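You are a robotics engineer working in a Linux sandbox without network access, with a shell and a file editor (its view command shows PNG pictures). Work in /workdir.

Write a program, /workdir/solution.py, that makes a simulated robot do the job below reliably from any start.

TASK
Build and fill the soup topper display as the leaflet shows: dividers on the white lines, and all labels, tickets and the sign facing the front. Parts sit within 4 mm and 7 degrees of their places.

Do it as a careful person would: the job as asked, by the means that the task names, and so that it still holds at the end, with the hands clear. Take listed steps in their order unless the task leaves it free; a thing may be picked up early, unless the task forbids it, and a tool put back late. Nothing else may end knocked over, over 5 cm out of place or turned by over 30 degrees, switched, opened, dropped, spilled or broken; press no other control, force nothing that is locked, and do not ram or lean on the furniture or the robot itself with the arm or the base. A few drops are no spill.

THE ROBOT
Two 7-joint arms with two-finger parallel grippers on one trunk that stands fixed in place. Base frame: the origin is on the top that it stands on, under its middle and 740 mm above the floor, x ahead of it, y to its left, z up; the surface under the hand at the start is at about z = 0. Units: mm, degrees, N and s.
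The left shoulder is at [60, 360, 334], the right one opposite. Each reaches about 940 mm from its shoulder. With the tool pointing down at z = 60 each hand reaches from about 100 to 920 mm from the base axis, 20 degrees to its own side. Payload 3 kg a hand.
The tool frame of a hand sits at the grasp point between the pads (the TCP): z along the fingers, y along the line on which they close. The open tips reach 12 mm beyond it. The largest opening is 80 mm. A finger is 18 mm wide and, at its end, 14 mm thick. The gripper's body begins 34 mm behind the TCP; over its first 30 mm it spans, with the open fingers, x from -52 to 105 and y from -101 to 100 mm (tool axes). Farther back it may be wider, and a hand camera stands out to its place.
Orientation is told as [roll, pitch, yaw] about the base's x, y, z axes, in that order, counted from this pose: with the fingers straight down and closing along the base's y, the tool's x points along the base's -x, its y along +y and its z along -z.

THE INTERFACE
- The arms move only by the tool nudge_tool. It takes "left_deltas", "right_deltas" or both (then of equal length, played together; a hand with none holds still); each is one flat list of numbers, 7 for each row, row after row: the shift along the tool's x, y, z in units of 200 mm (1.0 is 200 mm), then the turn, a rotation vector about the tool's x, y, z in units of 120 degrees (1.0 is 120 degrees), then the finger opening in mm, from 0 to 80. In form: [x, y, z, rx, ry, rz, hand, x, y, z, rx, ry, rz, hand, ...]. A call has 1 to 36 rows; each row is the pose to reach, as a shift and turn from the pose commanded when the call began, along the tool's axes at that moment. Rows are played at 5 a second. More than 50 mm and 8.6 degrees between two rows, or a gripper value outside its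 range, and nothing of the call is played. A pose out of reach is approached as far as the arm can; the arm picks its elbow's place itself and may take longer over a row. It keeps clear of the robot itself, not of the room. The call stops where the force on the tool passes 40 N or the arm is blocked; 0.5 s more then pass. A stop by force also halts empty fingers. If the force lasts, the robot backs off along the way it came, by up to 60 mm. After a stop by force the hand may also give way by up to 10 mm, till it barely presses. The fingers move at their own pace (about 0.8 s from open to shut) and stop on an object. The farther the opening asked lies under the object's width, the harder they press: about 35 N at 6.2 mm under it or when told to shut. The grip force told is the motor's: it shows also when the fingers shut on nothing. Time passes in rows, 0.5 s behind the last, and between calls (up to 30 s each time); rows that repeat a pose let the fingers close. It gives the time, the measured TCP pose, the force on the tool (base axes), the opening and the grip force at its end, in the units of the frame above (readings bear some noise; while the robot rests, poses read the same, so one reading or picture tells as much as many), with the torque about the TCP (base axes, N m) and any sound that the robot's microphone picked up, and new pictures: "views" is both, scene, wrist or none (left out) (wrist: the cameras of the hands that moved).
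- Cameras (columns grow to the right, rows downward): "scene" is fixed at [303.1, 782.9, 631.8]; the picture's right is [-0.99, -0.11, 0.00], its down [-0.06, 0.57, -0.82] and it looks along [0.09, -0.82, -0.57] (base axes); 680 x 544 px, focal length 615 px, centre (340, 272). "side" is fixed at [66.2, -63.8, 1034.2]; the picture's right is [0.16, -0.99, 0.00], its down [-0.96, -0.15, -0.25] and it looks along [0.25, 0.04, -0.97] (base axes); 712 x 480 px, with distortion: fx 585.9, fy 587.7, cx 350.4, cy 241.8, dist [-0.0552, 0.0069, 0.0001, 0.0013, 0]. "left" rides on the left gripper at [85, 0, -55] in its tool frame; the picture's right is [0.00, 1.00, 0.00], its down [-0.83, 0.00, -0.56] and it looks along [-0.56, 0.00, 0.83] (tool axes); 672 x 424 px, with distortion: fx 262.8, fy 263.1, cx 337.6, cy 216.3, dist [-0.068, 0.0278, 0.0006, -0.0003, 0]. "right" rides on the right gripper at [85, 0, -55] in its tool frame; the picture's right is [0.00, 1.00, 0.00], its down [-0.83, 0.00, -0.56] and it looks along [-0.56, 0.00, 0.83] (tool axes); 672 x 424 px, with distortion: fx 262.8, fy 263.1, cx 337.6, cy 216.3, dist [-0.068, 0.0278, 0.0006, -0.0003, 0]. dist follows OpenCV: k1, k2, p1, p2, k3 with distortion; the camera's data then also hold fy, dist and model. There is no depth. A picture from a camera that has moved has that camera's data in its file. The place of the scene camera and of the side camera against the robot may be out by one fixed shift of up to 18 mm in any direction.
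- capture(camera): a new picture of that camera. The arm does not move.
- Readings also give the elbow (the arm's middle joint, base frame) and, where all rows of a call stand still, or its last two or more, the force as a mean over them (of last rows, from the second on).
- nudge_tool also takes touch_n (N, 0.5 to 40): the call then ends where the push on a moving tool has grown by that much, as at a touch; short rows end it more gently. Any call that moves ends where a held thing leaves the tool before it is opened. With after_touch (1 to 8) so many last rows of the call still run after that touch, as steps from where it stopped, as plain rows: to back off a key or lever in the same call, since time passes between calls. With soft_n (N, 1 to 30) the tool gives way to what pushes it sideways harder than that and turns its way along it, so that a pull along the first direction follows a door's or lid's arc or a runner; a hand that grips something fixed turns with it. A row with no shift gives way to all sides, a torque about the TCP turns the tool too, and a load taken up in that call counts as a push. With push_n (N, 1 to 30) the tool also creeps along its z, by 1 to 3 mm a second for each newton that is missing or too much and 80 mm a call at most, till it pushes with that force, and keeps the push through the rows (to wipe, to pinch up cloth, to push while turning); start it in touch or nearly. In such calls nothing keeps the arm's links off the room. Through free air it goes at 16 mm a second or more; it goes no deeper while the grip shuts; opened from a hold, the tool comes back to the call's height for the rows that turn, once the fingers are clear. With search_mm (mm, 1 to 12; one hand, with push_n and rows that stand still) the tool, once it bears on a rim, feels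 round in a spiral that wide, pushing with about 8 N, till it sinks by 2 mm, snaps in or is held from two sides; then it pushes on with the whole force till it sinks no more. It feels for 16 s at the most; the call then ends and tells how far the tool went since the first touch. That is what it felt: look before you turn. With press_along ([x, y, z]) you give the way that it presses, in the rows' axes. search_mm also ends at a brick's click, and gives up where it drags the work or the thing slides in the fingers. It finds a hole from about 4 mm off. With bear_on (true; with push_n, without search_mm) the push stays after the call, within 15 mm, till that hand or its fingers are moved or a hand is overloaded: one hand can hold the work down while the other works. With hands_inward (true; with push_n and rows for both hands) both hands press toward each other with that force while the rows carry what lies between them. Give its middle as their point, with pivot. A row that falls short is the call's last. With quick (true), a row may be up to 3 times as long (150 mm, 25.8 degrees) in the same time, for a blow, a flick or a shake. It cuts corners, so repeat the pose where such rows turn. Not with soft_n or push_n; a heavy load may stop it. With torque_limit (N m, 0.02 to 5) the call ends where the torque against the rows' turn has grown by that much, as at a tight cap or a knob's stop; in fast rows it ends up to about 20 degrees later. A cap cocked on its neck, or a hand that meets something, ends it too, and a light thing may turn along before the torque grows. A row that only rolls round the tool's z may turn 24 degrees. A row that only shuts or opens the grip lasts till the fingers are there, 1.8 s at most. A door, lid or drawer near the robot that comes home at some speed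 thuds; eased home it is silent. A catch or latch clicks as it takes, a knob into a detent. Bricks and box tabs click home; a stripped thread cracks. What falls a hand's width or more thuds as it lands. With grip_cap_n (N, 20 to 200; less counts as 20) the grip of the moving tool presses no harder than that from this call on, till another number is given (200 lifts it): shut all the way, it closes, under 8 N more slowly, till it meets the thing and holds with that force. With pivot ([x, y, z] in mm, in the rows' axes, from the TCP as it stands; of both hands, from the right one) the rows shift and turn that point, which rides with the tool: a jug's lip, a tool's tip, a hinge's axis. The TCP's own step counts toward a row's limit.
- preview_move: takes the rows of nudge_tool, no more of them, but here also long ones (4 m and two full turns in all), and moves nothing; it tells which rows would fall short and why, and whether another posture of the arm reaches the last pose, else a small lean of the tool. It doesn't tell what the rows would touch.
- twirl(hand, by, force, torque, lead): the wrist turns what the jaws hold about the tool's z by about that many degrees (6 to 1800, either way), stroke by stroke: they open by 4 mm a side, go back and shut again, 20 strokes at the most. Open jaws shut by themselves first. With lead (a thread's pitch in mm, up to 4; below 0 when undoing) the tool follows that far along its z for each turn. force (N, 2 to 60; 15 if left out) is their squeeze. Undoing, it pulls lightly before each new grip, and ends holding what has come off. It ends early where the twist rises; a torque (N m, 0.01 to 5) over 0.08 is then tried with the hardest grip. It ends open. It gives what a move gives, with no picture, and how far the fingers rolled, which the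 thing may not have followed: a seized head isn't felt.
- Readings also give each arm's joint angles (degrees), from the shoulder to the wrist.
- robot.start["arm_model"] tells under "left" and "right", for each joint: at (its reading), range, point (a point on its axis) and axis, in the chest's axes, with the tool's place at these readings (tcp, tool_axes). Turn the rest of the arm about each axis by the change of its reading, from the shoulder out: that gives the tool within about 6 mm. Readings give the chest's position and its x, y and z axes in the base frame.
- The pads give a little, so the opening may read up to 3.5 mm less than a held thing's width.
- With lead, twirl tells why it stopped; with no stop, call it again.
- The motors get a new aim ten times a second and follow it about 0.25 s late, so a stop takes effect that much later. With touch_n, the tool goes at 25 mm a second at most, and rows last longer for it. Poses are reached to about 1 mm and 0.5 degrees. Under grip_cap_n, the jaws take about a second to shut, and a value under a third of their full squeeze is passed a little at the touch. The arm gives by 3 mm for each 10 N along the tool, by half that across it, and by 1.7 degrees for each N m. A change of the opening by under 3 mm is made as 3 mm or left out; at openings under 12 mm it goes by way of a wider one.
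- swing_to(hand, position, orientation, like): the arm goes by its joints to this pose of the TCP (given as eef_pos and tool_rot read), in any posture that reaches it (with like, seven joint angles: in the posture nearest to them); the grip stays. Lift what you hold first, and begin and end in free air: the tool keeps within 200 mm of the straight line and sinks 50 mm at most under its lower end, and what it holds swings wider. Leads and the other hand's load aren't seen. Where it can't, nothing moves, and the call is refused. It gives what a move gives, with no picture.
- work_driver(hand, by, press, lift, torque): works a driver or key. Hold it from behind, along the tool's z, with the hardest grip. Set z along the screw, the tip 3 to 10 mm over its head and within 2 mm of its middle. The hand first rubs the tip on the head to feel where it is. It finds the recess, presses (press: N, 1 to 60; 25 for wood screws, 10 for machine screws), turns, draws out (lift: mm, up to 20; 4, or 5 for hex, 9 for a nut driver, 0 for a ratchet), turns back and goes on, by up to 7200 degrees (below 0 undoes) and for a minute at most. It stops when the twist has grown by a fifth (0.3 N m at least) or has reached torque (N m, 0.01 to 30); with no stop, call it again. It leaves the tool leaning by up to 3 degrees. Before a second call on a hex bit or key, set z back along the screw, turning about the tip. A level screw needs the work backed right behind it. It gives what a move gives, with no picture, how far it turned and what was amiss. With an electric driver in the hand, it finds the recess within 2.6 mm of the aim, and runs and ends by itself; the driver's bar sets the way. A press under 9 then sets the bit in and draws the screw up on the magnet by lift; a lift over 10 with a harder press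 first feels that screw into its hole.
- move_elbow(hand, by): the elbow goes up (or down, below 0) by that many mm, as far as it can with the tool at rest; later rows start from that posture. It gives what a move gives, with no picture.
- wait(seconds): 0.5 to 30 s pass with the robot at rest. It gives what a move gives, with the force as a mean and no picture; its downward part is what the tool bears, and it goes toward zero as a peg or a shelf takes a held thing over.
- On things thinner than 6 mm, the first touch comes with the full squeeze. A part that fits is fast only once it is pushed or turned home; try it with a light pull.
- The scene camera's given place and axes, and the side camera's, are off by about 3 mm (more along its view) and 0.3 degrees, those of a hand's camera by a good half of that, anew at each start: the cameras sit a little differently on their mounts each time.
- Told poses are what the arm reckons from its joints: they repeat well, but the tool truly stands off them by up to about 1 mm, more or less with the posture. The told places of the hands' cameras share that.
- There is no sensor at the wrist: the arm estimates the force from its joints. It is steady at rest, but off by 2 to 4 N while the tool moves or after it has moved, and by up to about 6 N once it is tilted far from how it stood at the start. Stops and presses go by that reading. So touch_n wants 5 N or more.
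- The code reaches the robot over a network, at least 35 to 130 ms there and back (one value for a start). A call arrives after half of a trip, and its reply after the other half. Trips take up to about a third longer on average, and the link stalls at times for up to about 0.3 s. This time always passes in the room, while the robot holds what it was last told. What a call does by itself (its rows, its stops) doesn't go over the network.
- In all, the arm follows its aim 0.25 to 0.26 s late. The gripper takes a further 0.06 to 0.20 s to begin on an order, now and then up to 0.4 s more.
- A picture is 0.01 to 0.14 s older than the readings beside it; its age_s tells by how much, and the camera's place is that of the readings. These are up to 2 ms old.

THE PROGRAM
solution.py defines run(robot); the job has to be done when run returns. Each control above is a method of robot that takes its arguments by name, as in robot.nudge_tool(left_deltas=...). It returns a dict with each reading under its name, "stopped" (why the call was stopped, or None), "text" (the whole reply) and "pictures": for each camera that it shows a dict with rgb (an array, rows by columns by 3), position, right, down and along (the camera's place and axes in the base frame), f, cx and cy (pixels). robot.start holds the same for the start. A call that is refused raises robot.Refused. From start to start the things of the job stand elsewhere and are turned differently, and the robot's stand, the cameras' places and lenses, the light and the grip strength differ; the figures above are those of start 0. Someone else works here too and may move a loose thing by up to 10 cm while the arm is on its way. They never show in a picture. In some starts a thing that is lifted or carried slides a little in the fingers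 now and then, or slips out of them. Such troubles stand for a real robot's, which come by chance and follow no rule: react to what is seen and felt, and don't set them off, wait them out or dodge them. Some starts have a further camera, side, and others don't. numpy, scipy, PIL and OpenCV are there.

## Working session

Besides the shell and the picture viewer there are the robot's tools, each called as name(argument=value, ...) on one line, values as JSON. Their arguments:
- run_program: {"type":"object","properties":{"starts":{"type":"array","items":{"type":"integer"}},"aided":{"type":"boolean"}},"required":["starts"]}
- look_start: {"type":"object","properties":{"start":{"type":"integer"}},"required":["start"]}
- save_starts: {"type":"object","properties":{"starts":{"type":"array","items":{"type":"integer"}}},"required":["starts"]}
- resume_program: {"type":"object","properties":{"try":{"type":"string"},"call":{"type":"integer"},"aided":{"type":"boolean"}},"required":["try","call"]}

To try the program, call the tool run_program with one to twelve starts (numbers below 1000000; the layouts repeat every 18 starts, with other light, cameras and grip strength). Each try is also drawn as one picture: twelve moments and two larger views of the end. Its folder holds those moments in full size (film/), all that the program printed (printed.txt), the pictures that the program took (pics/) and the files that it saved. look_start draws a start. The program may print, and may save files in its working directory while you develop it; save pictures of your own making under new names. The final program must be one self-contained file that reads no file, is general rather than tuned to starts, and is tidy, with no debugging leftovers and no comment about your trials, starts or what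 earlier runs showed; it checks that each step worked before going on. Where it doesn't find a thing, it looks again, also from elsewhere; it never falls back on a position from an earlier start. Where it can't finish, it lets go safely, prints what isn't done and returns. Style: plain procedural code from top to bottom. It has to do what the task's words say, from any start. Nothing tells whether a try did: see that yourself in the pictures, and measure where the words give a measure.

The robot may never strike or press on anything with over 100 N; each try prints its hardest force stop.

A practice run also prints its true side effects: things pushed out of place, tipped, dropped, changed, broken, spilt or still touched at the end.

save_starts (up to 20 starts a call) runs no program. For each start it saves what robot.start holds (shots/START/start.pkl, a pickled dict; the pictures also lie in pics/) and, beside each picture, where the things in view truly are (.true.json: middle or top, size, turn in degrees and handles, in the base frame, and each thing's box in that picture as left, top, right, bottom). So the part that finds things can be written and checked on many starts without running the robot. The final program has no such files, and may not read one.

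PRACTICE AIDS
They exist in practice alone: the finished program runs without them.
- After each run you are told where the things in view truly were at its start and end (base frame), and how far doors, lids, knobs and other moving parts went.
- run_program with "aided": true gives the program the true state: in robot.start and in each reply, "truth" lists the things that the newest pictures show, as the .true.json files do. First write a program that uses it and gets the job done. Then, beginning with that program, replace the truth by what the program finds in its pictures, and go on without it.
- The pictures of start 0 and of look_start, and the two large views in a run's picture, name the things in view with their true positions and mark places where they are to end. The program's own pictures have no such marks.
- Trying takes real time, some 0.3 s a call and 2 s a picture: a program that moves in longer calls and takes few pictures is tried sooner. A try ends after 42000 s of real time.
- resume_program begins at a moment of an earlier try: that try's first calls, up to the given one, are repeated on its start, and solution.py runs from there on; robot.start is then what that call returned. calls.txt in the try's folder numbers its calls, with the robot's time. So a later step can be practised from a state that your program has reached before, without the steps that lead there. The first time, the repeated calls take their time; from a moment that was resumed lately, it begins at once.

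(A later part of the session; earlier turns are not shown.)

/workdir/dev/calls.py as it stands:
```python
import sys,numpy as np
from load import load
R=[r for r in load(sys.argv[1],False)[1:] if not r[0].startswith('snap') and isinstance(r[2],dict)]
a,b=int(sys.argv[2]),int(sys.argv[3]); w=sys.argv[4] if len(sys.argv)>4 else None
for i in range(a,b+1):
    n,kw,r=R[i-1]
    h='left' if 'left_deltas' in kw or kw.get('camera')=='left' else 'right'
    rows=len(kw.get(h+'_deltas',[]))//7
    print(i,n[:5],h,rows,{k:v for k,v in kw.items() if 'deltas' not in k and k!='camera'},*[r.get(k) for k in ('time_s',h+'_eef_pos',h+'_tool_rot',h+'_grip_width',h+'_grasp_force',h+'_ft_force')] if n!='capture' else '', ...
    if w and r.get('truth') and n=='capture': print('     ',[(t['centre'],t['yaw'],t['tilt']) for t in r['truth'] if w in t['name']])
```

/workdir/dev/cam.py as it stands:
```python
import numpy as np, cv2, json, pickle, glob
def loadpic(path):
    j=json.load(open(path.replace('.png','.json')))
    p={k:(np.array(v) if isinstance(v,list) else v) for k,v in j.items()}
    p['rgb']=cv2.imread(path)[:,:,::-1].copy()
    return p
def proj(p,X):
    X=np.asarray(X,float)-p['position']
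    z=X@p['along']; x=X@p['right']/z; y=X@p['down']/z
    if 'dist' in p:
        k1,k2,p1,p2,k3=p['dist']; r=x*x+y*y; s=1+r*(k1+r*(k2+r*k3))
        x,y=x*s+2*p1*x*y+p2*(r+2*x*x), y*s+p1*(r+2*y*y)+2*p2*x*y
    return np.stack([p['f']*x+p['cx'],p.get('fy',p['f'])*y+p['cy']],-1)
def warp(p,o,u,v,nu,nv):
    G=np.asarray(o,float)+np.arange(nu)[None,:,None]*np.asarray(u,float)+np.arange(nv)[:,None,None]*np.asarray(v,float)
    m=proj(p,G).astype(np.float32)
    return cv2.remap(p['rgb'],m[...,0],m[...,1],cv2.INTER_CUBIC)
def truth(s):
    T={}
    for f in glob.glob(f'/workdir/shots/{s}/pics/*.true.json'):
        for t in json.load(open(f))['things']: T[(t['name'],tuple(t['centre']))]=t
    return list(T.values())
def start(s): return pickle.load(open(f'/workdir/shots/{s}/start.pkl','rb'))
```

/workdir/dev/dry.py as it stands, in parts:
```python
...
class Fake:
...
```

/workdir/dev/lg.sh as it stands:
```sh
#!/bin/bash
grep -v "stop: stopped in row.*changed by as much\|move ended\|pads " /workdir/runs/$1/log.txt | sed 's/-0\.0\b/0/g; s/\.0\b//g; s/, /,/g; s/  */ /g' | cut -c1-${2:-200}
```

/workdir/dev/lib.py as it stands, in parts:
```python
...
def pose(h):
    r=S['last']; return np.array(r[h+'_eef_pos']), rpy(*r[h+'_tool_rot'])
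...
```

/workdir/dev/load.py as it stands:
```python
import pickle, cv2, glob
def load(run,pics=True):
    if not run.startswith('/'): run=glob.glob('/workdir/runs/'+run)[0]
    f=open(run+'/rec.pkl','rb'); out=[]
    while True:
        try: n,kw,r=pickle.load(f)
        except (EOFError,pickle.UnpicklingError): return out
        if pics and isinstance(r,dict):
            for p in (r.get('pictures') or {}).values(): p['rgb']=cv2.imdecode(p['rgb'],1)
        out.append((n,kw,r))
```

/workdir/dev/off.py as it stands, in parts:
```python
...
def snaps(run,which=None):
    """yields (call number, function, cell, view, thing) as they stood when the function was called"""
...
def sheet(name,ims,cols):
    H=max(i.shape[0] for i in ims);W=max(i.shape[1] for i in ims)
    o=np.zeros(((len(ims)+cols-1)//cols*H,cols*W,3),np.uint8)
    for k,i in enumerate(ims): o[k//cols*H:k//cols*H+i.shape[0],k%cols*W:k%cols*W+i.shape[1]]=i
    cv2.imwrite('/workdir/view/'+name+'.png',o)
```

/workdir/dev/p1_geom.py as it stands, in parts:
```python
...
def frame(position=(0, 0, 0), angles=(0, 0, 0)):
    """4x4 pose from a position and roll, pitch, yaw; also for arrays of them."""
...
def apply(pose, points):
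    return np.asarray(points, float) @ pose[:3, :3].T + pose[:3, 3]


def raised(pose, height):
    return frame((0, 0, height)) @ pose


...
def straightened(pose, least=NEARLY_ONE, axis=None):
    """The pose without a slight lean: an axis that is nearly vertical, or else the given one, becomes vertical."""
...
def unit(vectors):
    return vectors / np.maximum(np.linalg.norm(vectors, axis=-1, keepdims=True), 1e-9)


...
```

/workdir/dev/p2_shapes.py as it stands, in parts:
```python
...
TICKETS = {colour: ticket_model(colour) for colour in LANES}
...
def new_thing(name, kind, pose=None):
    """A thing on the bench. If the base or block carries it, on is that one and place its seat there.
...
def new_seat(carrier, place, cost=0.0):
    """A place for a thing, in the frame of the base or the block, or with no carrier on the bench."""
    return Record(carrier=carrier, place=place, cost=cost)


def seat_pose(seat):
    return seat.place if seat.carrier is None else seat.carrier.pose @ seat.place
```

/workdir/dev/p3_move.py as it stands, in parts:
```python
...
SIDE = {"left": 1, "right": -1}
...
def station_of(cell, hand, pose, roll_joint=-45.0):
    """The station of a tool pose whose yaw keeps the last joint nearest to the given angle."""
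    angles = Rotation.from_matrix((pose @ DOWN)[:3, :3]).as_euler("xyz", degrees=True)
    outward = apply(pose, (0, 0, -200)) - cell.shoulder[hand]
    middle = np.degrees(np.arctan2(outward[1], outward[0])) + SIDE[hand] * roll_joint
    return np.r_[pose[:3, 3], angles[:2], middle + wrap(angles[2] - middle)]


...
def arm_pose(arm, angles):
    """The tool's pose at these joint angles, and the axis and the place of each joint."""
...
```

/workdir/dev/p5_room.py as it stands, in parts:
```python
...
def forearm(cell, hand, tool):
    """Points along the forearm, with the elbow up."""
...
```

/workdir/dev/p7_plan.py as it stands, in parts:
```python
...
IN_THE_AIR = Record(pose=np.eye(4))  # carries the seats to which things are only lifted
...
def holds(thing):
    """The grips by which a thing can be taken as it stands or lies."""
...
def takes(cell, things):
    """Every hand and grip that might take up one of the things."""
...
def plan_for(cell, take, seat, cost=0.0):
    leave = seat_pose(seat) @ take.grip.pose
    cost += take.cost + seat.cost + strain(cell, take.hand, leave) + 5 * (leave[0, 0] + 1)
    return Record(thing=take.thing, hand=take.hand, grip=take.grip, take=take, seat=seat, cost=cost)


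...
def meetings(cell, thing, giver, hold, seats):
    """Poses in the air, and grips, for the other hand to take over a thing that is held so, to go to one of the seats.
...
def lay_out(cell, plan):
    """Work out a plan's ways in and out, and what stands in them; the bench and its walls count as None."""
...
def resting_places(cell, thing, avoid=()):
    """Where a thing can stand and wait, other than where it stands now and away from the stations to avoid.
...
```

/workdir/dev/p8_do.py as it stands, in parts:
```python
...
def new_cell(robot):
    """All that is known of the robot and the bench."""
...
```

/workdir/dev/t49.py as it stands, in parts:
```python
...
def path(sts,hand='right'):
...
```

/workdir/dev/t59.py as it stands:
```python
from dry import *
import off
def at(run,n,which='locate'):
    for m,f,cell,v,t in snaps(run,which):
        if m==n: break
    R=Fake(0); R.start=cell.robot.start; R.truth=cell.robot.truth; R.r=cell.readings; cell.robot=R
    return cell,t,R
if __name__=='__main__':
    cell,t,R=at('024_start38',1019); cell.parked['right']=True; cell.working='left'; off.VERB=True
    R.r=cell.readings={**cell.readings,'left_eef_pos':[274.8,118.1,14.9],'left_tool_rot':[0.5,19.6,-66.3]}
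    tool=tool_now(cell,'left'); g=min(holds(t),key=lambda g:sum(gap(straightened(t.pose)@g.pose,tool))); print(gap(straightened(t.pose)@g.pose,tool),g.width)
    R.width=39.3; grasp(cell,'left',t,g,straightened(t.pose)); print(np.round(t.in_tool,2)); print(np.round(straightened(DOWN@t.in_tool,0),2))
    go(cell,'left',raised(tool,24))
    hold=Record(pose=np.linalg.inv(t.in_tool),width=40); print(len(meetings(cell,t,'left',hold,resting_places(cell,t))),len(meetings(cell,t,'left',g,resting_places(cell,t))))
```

```bash
cd /workdir/dev && for f in t35.py t36.py t37.py t47.py t48.py t49.py; do echo "== $f"; head -c 420 $f; echo; done; cat t34.py; sed -n '/^def look_around/,/^def find_anyhow/p' p6_find.py | head -120
```

```text
== t35.py
from dry import *
import cProfile,pstats
for n,f,cell,v,t in snaps('016_start13','find_anyhow'):
    p=find_anyhow(cell,cell.views,t,*cell.args[0]); put(cell,t,settled(t.kind,p)); break
cell.parked={'left':True,'right':False}
scene=obstacles(cell,t); import inspect as I_
off.room_along=lambda *a:np.ones(1)
D=list(drags(cell,t)); 
for d in D[:0]:
    r=np.min([hand_room(cell,scene,d.hand,tool_at(s),0) for s in d.stati
== t36.py
from dry import *
R=Fake(0); cell=new_cell(R); setup(cell,0)
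cell.things=cell.things[:2]+[t for t in cell.things if t.name in('mast','arm foot')]; sc=obstacles(cell)
def follow(hand,q,sts):
    for st in between(sts,40,10):
        q=joints_for(cell,hand,q,tool_at(st))
        if q is None: return None
    return q
for hand in SIDE:
    park={"left":(320,680,430,0,0,40),"right":(520,-422,500,0,0,0)}[hand]; park=np.ar
== t37.py
from dry import *
t=new_thing('d',DIVIDER,frame((0,0,2),(90,0,0)))
for h in holds(t):
    T=t.pose@h.pose; x=h.pose[0,3]; p=round(np.degrees(np.arcsin(h.pose[0,2])))
    if x<15 or p not in(0,-20,-30): continue
    s=[]
    for g in DIVIDER.grips:
        gp=round(np.degrees(np.arcsin(g.pose[0,2])))
        if g.pose[2,2]<-.8 and abs(g.pose[:3,2]@h.pose[:3,2])<.55 and fits_hand(DIVIDER,g) and hands_clear(h.pose,47,g.
== t47.py
from dry import *
for k in range(18):
    R=Fake(k); cell=new_cell(R); setup(cell,k)
    f=lambda t:'%s(%d,%d|%d)'%(t.name[:3],*t.pose[:2,3],np.linalg.norm(t.pose[:2,3]-(60,360)))
    print(k,'base',np.int32(BASES[k]),'block',np.int32(cell.block.pose[:2,3]),int(yaw(cell.block.pose)),' '.join(f(t) for t in cell.things if 'ticket' in t.name or t.name=='sign'),'|',' '.join('%s(%d,%d)'%(t.name[:3],*t.pose[:2,3]) for t in
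== t48.py
from dry import *
import re,os
for d in sorted(os.listdir('/workdir/runs')):
    if not d.startswith('019'): continue
    k=int(d.split('start')[1]); R=Fake(k); cell=new_cell(R); setup(cell,k); home=cell.block.pose.copy(); park_=-1
    rows={}
    for l in open('/workdir/runs/'+d+'/log.txt'):
        w=l.split()
        if 'PARK' in l: park_+=1; continue
        if len(w)>2 and w[1] in('0','40') and w[2] in 'rgy':
  
== t49.py
from dry import *
R=Fake(14); cell=new_cell(R); setup(cell,14); off.elbow_limit=lambda c,h:-9999
def path(sts,hand='right'):
    q=joints_now(cell,hand); cur=station_now(cell,hand); out=[]
    for s in sts:
        m=0
        for st in between([cur,np.array(s,float)],40,7.5):
            q=joints_for(cell,hand,q,tool_at(st))
            if q is None: return out+['fail']
            m=min(m,arm_pose(cell.arm[hand],q)
# dry recovery from a recorded find_anyhow call: RUN:call ... [v]
from dry import *
off.VERB='v' in sys.argv
for a in sys.argv[1:]:
  if a=='v': continue
  run,call=a.split(':')
  for n,f,cell,v,t in snaps(run,'find_anyhow'):
    if n!=int(call): continue
    V=off.VERB; off.VERB=False; p=find_anyhow(cell,cell.views,t,*cell.args[0]); off.VERB=V; put(cell,t,settled(t.kind,p))
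    for o in cell.things:
        if o.pose is None: o.pose=o.last_pose
    R=Fake(int(run.split('start')[1])%18); R.start=cell.robot.start; R.r=dict(cell.readings); cell.robot=R; out=[]; t0=time.time()
    cell.parked={h:tool_now(cell,h)[2,3]>420 for h in SIDE}; cell.working='left' if cell.parked['right'] else 'right'
    blind(R,out); off.lose=lambda t:None
    try: r=off.stand_up(cell,t)
    except Setback as e: r=e
    print(a,t.name,r,out,'%ds'%(time.time()-t0)); break
def look_around(cell, target, bearings, count):
    """Pictures of a point from the first few bearings that can be reached, by either hand."""
    views = {}
    for hand in (cell.working, OTHER[cell.working]):
        for bearing in bearings:
            if len(views) < count and bearing not in views:
                take_over(cell, hand)
                view = view_from(cell, target, bearing)
                if view is not None:
                    views[bearing] = view
    return list(views.values())


def survey(cell):
    """Pictures of the whole bench."""
    views = []
    for hand in SIDE:
        take_over(cell, hand)
        for station in SURVEY[hand] + SECOND_SURVEY[hand]:
            with suppress(NoWay):
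                travel(cell, hand, station)
                views.append(look(cell, hand))
    return views


def sunk(cell, thing, pose):
    """How deep a thing at that pose would be in the bench or in other things."""
    cloud = apply(pose, thing.kind.cloud)
    depths = [box_distance(apply(np.linalg.inv(other.pose), cloud), other.kind.bounds).min()
              for other in others(cell, thing, cell.leaflet) if other.kind.colour]
    return max(0, -cloud[:, 2].min(), -min(depths, default=0))


def find_anyhow(cell, views, thing, region):
```

```bash
cd /workdir/dev && cat > t63.py <<'E'
from t59 import *
cell,t,R=at('027_start38',683,'locate_carrier') if 0 else (None,None,None)
for m,f,cell,v,t in snaps('027_start38','locate'):
    if m>=688: break
print(m,t.name,np.round(t.pose,1))
R=Fake(2); R.start=cell.robot.start; R.truth=cell.robot.truth; R.r=cell.readings; cell.robot=R
seats=resting_places(cell,t)
print([(np.int32(seat_pose(s)[:3,3]).tolist(),s.cost) for s in seats])
n=0
for take in takes(cell,[t]):
    plan=plan_for(cell,take,new_seat(IN_THE_AIR,raised(straightened(t.pose),150))); lay_out(cell,plan)
    ms=meetings(cell,t,take.hand,take.grip,seats) if not plan.blockers else None
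    print(take.hand,take.grip.width,np.round(station_of(cell,take.hand,straightened(t.pose)@take.grip.pose)),round(take.cost),round(plan.cost),[b and b.name for b in plan.blockers],round(plan.room,1),ms and len(ms))
    n+=1
    if n>45: break
E
python3 t63.py
```

```text
688 green ticket [[  0.    1.    0.  581.7]
 [ -0.   -0.    1.  419. ]
 [  1.   -0.    0.    1.6]
 [  0.    0.    0.    1. ]]
[([290, -45, 11], 40), ([290, -45, 11], 60), ([289, 56, 10], 40), ([289, 56, 10], 60), ([253, 221, 11], 0), ([253, 221, 11], 20), ([218, 274, 11], 0), ([218, 274, 11], 20)]
left 40 [582. 439.  14.  -0.   0.  -1.] 27 27 [] 0.6 []
left 40 [ 582.  439.   14.    0.    0. -181.] 32 46 [] 0.6 []
left 40 [582. 439.  16.  -0.  20.  -1.] 43 58 [None] -9 None
left 40 [ 582.  439.   16.    0.   20. -181.] 49 79 ['sign'] -6.6 None
left 40 [582. 439.  17.  -0.  30.  -1.] 51 73 [None] -9 None
left 40 [582. 439.  16.  -0. -20.  -1.] 57 86 ['sign'] -6.6 None
left 40 [ 582.  439.   17.    0.   30. -181.] 58 95 ['sign'] -38.2 None
left 40 [582. 439.  17.  -0.  40.  -1.] 58 87 [None] -9 None
left 40 [ 582.  439.   16.    0.  -20. -181.] 61 102 [None] -9 None
left 40 [582. 439.  16.  -0.  50.  -1.] 65 101 [None] -9 None
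left 40 [ 582.  439.   17.    0.   40. -181.] 66 110 ['sign'] -30.5 None
left 40 [582. 439.  17.  -0. -30.  -1.] 72 115 [None] -9 None
left 40 [ 582.  439.   16.    0.   50. -181.] 73 124 ['sign'] -17.1 None
left 40 [ 582.  439.   17.    0.  -30. -181.] 75 130 [None] -9 None
left 40 [ 582.  439.   15.    0.   60. -181.] 80 138 [None] -9 None
left 40 [582. 439.  15.  -0.  60.  -1.] 81 126 [None] -9 None
left 40 [582. 439.  17.  -0. -40.  -1.] 86 143 [None] -9 None
left 40 [ 582.  439.   17.    0.  -40. -181.] 89 156 [None] -9 None
```

```bash
cd /workdir/dev && cat > t64.py <<'E'
from dry import *
for a in ((0,90,0),(0,-90,0),(0,89,0),(0,85,0)):
    t=new_thing('t',TICKETS['green'],frame((500,0,1.5),a))
    print(a,sorted({(h.width,tuple(np.round(h.pose[1:3,3]).tolist())) for h in holds(t)}))
c=TICKETS['green'].cloud; print(len(c),np.unique(np.round(c[:,0],1),return_counts=True)); print(c[c[:,0]>1][:,1:].round().tolist())
E
python3 t64.py
```

```text
(0, 90, 0) [(40, (0.0, 20.0))]
(0, -90, 0) [(40, (0.0, 20.0))]
(0, 89, 0) [(40, (0.0, 20.0))]
(0, 85, 0) [(40, (0.0, 20.0))]
86 (array([-1.5, -0.5,  1.5]), array([11,  1, 74]))
[[-16.0, 4.0], [-16.0, 6.0], [-16.0, 9.0], [-16.0, 11.0], [-16.0, 14.0], [-16.0, 19.0], [-16.0, 21.0], [-16.0, 24.0], [-16.0, 26.0], [-16.0, 29.0], [-16.0, 34.0], [-16.0, 36.0], [-12.0, 40.0], [-9.0, 2.0], [-9.0, 8.0], [-9.0, 12.0], [-9.0, 18.0], [-9.0, 22.0], [-9.0, 28.0], [-9.0, 32.0], [-9.0, 38.0], [-10.0, 40.0], [-5.0, 2.0], [-5.0, 8.0], [-5.0, 12.0], [-5.0, 18.0], [-5.0, 22.0], [-5.0, 28.0], [-5.0, 32.0], [-5.0, 38.0], [-7.0, 40.0], [-2.0, 40.0], [0.0, 2.0], [0.0, 8.0], [0.0, 12.0], [0.0, 18.0], [0.0, 22.0], [0.0, 28.0], [0.0, 32.0], [0.0, 38.0], [0.0, 40.0], [2.0, 40.0], [5.0, 2.0], [5.0, 8.0], [5.0, 12.0], [5.0, 18.0], [5.0, 22.0], [5.0, 28.0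], [5.0, 32.0], [5.0, 38.0], [5.0, 40.0], [9.0, 2.0], [9.0, 8.0], [9.0, 12.0], [9.0, 18.0], [9.0, 22.0], [9.0, 28.0], [9.0, 32.0], [9.0, 38.0], [10.0, 40.0], [12.0, 40.0], [16.0, 4.0], [16.0, 6.0], [16.0, 9.0], [16.0, 11.0], [16.0, 14.0], [16.0, 19.0], [16.0, 21.0], [16.0, 24.0], [16.0, 26.0], [16.0, 29.0], [16.0, 34.0], [16.0, 36.0], [15.0, 40.0]]
```

```bash
cd /workdir && dev/lg.sh 027_start36 200 | awk -F'[][]' '$2>=227 && $2<=315' | grep -v "might be\|cannot follow\| base \| block " | head -40; python3 dev/calls.py 027_start36 256 263 | cut -c1-330; dev/lg.sh 027_start36 200 | grep -v "might be" | grep "leaflet\|stop" | head -20
```

```text
[230] held green ticket 1 ERR [-0.3,0.3,0.4] -58.3 tilt 89.9/90
[230] off aim [0.3,0.4,-0.2,0,-0.2,0.1]
[232] lowered: short -4.6 lateral [0.4,0.7] [0.4,1.7,3] 38.7
[237] unwound [-26,13,24,124,-46,52,-59] [-2,11,0,125,-40,49,-63] [-2,11,0,125,-40,49,-63] room 23.6
[249] refound green ticket [604.7,465.9,3.3] up [-1,0,0] None ERR [-0.3,0.9,1.3] 50.1 tilt 89.5/90
[255] STAND UP green ticket
[255] try green ticket left [604.7,465.9,16.5,0,30,-89.3] [604.7,465.9,166.5,0,30,-89.3] width 40 cost 311.9 room 0.6
[256] unwound [21,-18,36,165,23,18,-4] [50,-15,0,166,-5,17,15] [49,-15,1,166,-5,17,15] room 30
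[260] green ticket [625.5,465.2,1.6] -130.7 support 1.00 match 0.70 3145 ERR [0.5,-0.1,-0.3] 48.3 tilt 89.6/90
[262] stop: stopped in row 3 (left hand): the arm was blocked (forearm on something outside); the commanded pose is now the measured one
[263] SETBACK the fingers missed the green ticket
[266] unwound [28,13,-30,125,-32,46,-67] [-1,12,0,125,-40,50,-62] [0,12,-1,125,-40,50,-62] room 23.1
[278] refound green ticket [604.5,465.9,3.4] up [-1,0,0] None ERR [-0.5,0.9,1.4] 18.6 tilt 89.2/90
[278] STAND UP green ticket
[280] DRAG green ticket left [604.5,465.9,12.5,0,0,0] [629.5,465.9,12.5,0,0,0]
[283] dragged [629.7,466,15.7,0,0,-0.2] [-3.5,1.2,7.7]
[286] unwound [4,15,-15,120,5,45,-14] [-9,14,0,120,0,45,-10] [-6,14,-3,120,1,45,-11] room 30
[299] refound green ticket [627.9,466.3,3.8] up [-1,0,0] None ERR [-1.1,1.3,1.8] 22.1 tilt 88.5/90
[303] unwound [16,3,45,139,-21,42,118] [61,2,0,140,-18,41,115] [49,2,12,140,-19,41,116] room 30
[306] STAND UP green ticket
[306] try green ticket left [627.9,466.3,16.5,0,30,-89.7] [627.9,466.3,166.5,0,30,-89.7] width 40 cost 313.3 room 0.6
[310] green ticket [649.1,465.3,1.5] -163.4 support 1.00 match 0.70 3098 ERR [0.1,0.1,-0.1] 15.6 tilt 88.8/90
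[311] SETBACK the left hand was stopped
[313] STAND UP green ticket
[313] try green ticket left [629.1,465.1,16.5,0,40,90.7] [629.1,465.1,166.5,0,40,90.7] width 40 cost 369.7 room 0.1
[313] try green ticket left [629.1,465.1,16.1,0,50,90.7] [629.1,465.1,166.1,0,50,90.7] width 40 cost 373.2 room 0.1
[313] try green ticket left [629.1,465.1,16.5,0,40,90.7] [580,464.2,21.5,0,40,90.7] width 40 cost 142.6 room 0.1
[313] try green ticket left [629.1,465.1,16.1,0,50,90.7] [580,464.2,21.1,0,50,90.7] width 40 cost 154.4 room 0.1
[315] DRAG green ticket left [636.2,465.3,18.8,0,35,-180] [661.2,465.3,18.8,0,35,-180]
256 swing right 0 {'hand': 'left', 'position': [303.1, 63.6, 181.0], 'orientation': [-0.4, -12.1, -39.9], 'like': [50.27261745787298, -15.454444518028822, 0.09999999999999512, 166.25163811540259, -5.96819972152938, 17.301719947449595, 15.882843629920696]} 399.5 [599.5, -420.3, 499.8] [0.0, -0.1, 0.2] 0.0 32.7 [0.7, -0.7, -0.1] 
257 previ left 16 {} None None None None None None 
258 previ left 5 {} None None None None None None 
259 nudge left 17 {} 403.6 [604.9, 445.7, 75.2] [-0.1, 30.2, -89.2] 48.6 0.1 [-1.2, 0.0, 2.9] 
260 captu left 0 {} 
261 nudge left 3 {} 405.1 [606.9, 465.0, 41.8] [0.3, 29.6, -88.9] 48.6 0.1 [-0.8, 0.8, 0.9] 
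262 nudge left 8 {'touch_n': 7} 406.2 [610.1, 467.3, 42.1] [1.1, 29.5, -88.1] 48.6 0.0 [-0.1, 1.3, 0.4] stopped in row 3 (left hand): the arm was blocked (forearm on somethin
263 nudge left 4 {} 407.5 [604.3, 443.2, 74.6] [-0.3, 30.0, -89.6] 48.6 0.0 [-1.3, 0.9, 1.0] 
[13] found leaflet [633.5,44.4,0] -0.9
[146] stop: stopped in row 2 (right hand): it sank and bears again,or is held from two sides; the commanded pose is now the measured one
[262] stop: stopped in row 3 (left hand): the arm was blocked (forearm on something outside); the commanded pose is now the measured one
[311] SETBACK the left hand was stopped
[621] stop: stopped in row 15 (left hand): the force on the tool passed its limit at 40 N (the readings are from after the stop); the commanded pose is now the me
```

```bash
cd /workdir && ls runs/027_start36/pics | head -5; ls runs/027_start36/pics | grep -v json | awk '{print}' | tr '\n' ' ' | cut -c1-900; python3 - <<'E'
import sys; sys.path.insert(0,'/workdir/dev')
from load import load
R=[x for x in load('027_start36')[1:] if isinstance(x[2],dict) and not x[0].startswith('snap')]
for n in (259,261,262,263,309,311):
    r=R[n-1][2]; print(n,R[n-1][0],r.get('left_eef_pos'),r.get('left_tool_rot'),r.get('left_joint angles'),r.get('left_elbow'),r.get('stopped'))
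E
```

```text
000_left.json
000_left.png
000_right.json
000_right.png
000_scene.json
000_left.png 000_right.png 000_scene.png 000_side.png 002_left.png 005_left.png 009_right.png 011_right.png 014_right.png 024_right.png 034_right.png 039_right.png 043_right.png 047_right.png 051_right.png 056_right.png 065_right.png 070_right.png 074_right.png 077_right.png 081_right.png 086_right.png 095_right.png 097_right.png 102_right.png 105_right.png 109_right.png 112_right.png 121_left.png 131_left.png 135_left.png 139_left.png 143_left.png 147_left.png 157_right.png 166_right.png 168_right.png 173_right.png 177_right.png 181_right.png 184_right.png 190_right.png 203_right.png 206_right.png 212_right.png 215_right.png 227_right.png 230_right.png 236_right.png 239_right.png 244_right.png 247_right.png 256_left.png 265_left.png 276_left.png 279_left.png 283_left.png 286_left.png 289_left.png 292_left.png 298_left.png 307_left.png 310_left.png 313_left.png 317_left.png 329_left.png 
259 nudge_tool [604.9, 445.7, 75.2] [-0.1, 30.2, -89.2] [26.6, 31.0, -30.2, 125.3, -30.1, 31.4, -62.8] [278.9, 297.1, 568.1] None
261 nudge_tool [606.9, 465.0, 41.8] [0.3, 29.6, -88.9] [23.3, 36.3, -29.3, 123.7, -29.7, 26.5, -62.9] [300.9, 300.0, 546.0] None
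262 nudge_tool [610.1, 467.3, 42.1] [1.1, 29.5, -88.1] [23.1, 36.5, -29.4, 123.4, -29.7, 25.9, -62.5] [301.9, 301.1, 545.1] stopped in row 3 (left hand): the arm was blocked (forearm on something outside); the commanded pose is now the measured one
263 nudge_tool [604.3, 443.2, 74.6] [-0.3, 30.0, -89.6] [26.1, 30.9, -29.5, 125.4, -30.6, 31.4, -62.6] [279.0, 298.0, 568.0] None
309 nudge_tool [627.4, 446.1, 77.0] [0.2, 30.0, -89.6] [32.5, 35.6, -36.1, 121.8, -19.8, 30.5, -70.7] [287.0, 273.0, 551.9] None
311 nudge_tool [632.6, 466.8, 46.0] [0.7, 30.0, -89.0] [28.6, 40.7, -34.3, 119.5, -18.9, 26.8, -71.0] [309.0, 278.2, 529.0] None
```

```bash
cd /workdir/dev && cat > t64.py <<'E'
from t59 import *
for m,f,cell,v,t in snaps('027_start36','locate'):
    if m>=260: break
arm=cell.arm['left']
for q in ([23.1, 36.5, -29.4, 123.4, -29.7, 25.9, -62.5],[28.6, 40.7, -34.3, 119.5, -18.9, 26.8, -71.0]):
    tool,axes,pts=arm_pose(arm,np.array(q)); print(np.int32(tool[:3,3]),np.int32(pts).tolist(),np.round(axes[4:],2).tolist())
    print('model',np.int32(forearm(cell,'left',tool)).tolist())
    for th in cell.things:
        if th.name in('sign','leaflet'):
            c=apply(th.pose,th.kind.cloud); d=np.linalg.norm(c-pts[4],axis=1); k=d.argmin(); e=c[k]-pts[4]
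            print(th.name,round(d[k]),np.int32(c[k]),'along 5,6:',round(e@axes[4]),round(e@axes[5]),round(e@np.cross(axes[4],axes[5])),'model',round(cdist(forearm(cell,'left',tool),c).min()))
E
python3 t64.py
```

```text
[610 467  42] [[60, 360, 333], [60, 360, 333], [232, 286, 587], [302, 300, 545], [530, 398, 240], [530, 398, 240], [610, 417, 129]] [[-0.4, -0.28, 0.88], [0.44, 0.78, 0.44], [-0.0, -0.49, 0.87]]
model [[526, 391, 236], [481, 388, 300], [435, 385, 364]]
leaflet 198 [644 254 168] along 5,6: -69 -96 -159 model 194
sign 120 [487 324 156] along 5,6: -36 -114 9 model 111
[633 466  45] [[60, 360, 333], [60, 360, 333], [240, 261, 573], [308, 277, 529], [548, 387, 238], [548, 387, 238], [632, 416, 132]] [[-0.43, -0.32, 0.84], [0.31, 0.82, 0.48], [-0.0, -0.5, 0.87]]
model [[549, 388, 239], [500, 385, 300], [452, 383, 362]]
leaflet 178 [651 254 178] along 5,6: -52 -106 -134 model 179
sign 120 [487 324 156] along 5,6: -22 -109 44 model 121
```

```bash
cd /workdir/dev && cat > t64.py <<'E'
from dry import *
import json
s=cam.start(0); cell=new_cell(Fake(0)); ims=[]
for name in ('scene','side'):
    p=s['pictures'][name]; im=cv2.resize(p['rgb'][...,::-1].copy(),None,fx=1,fy=1)
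    def pr(P):
        d=P-np.array(p['position']); z=d@p['along']; return (int(p['cx']+p['f']*(d@p['right'])/z),int(p['cy']+p['f']*(d@p['down'])/z))
    for h in SIDE:
        tool,axes,pts=arm_pose(cell.arm[h],cell.arm[h].at); u=unit(pts[5]-apply(tool,(0,0,-207))); b=np.cross(u,tool[:3,2])
        cv2.circle(im,pr(pts[5]),5,(0,255,0),-1); cv2.circle(im,pr(pts[5]+125*b),5,(0,0,255),-1); cv2.circle(im,pr(pts[5]-125*b),5,(255,0,0),-1)
        print(h,np.round(b,2),np.round(axes[5],2))
    ims.append(im)
sheet('a',ims,2)
E
python3 t64.py
```

```text
left [-0.08 -1.   -0.  ] [0.08 1.   0.  ]
right [ 0.11 -0.99 -0.  ] [-0.11  0.99  0.  ]
left [-0.08 -1.   -0.  ] [0.08 1.   0.  ]
right [ 0.11 -0.99 -0.  ] [-0.11  0.99  0.  ]
```

View /workdir/view/a.png

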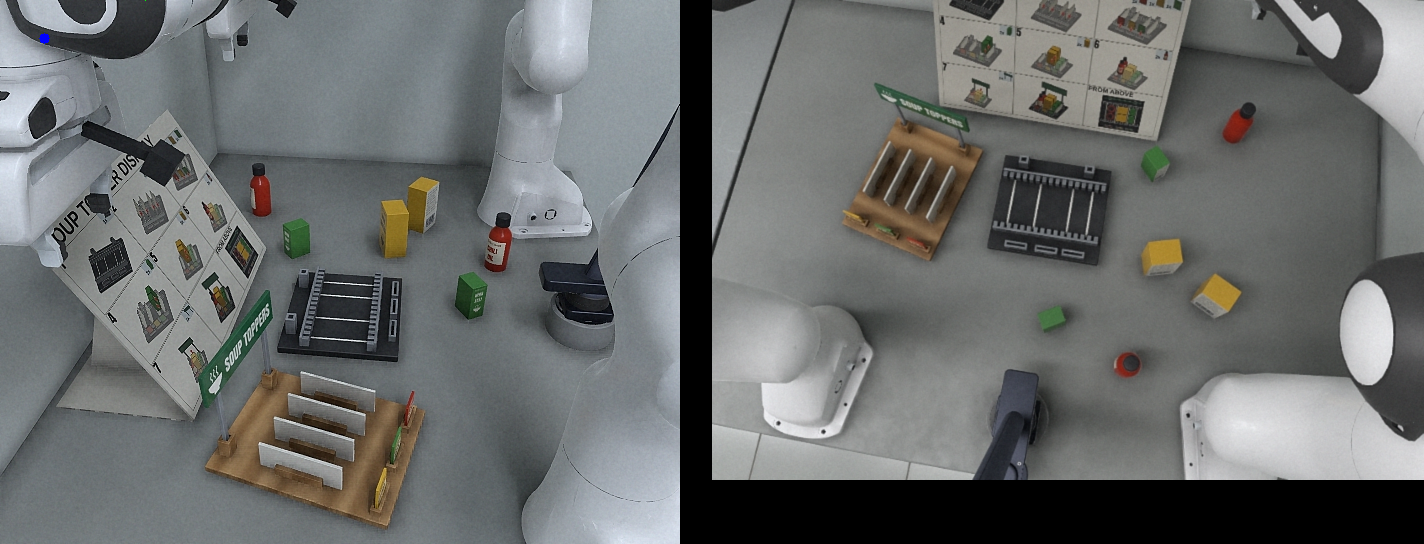

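```bash
cd /workdir/dev && cat > t64.py <<'E'
from off import *
R=[x for x in load('027_start36')[1:] if isinstance(x[2],dict) and not x[0].startswith('snap')]
ims=[]
for n in list(range(236,261)):
    if R[n-1][0]=='capture':
        p=list(R[n-1][2]['pictures'].values())[0]; print(n,np.int32(p['position']),np.round(p['along'],2)); ims.append(p['rgb'][::-1,::-1,::-1])
sheet('a',ims[-6:],3)
E
python3 t64.py
```

```text
240 [383 464 225] [ 0.72 -0.   -0.69]
243 [623 354 257] [-0.07  0.41 -0.91]
246 [463 294 226] [ 0.46  0.55 -0.69]
249 [462 634 226] [ 0.46 -0.55 -0.69]
252 [ 226 -107  214] [ 0.56  0.46 -0.69]
255 [229 124 217] [ 0.55 -0.47 -0.69]
260 [603 491 165] [-0.   -0.07 -1.  ]
```

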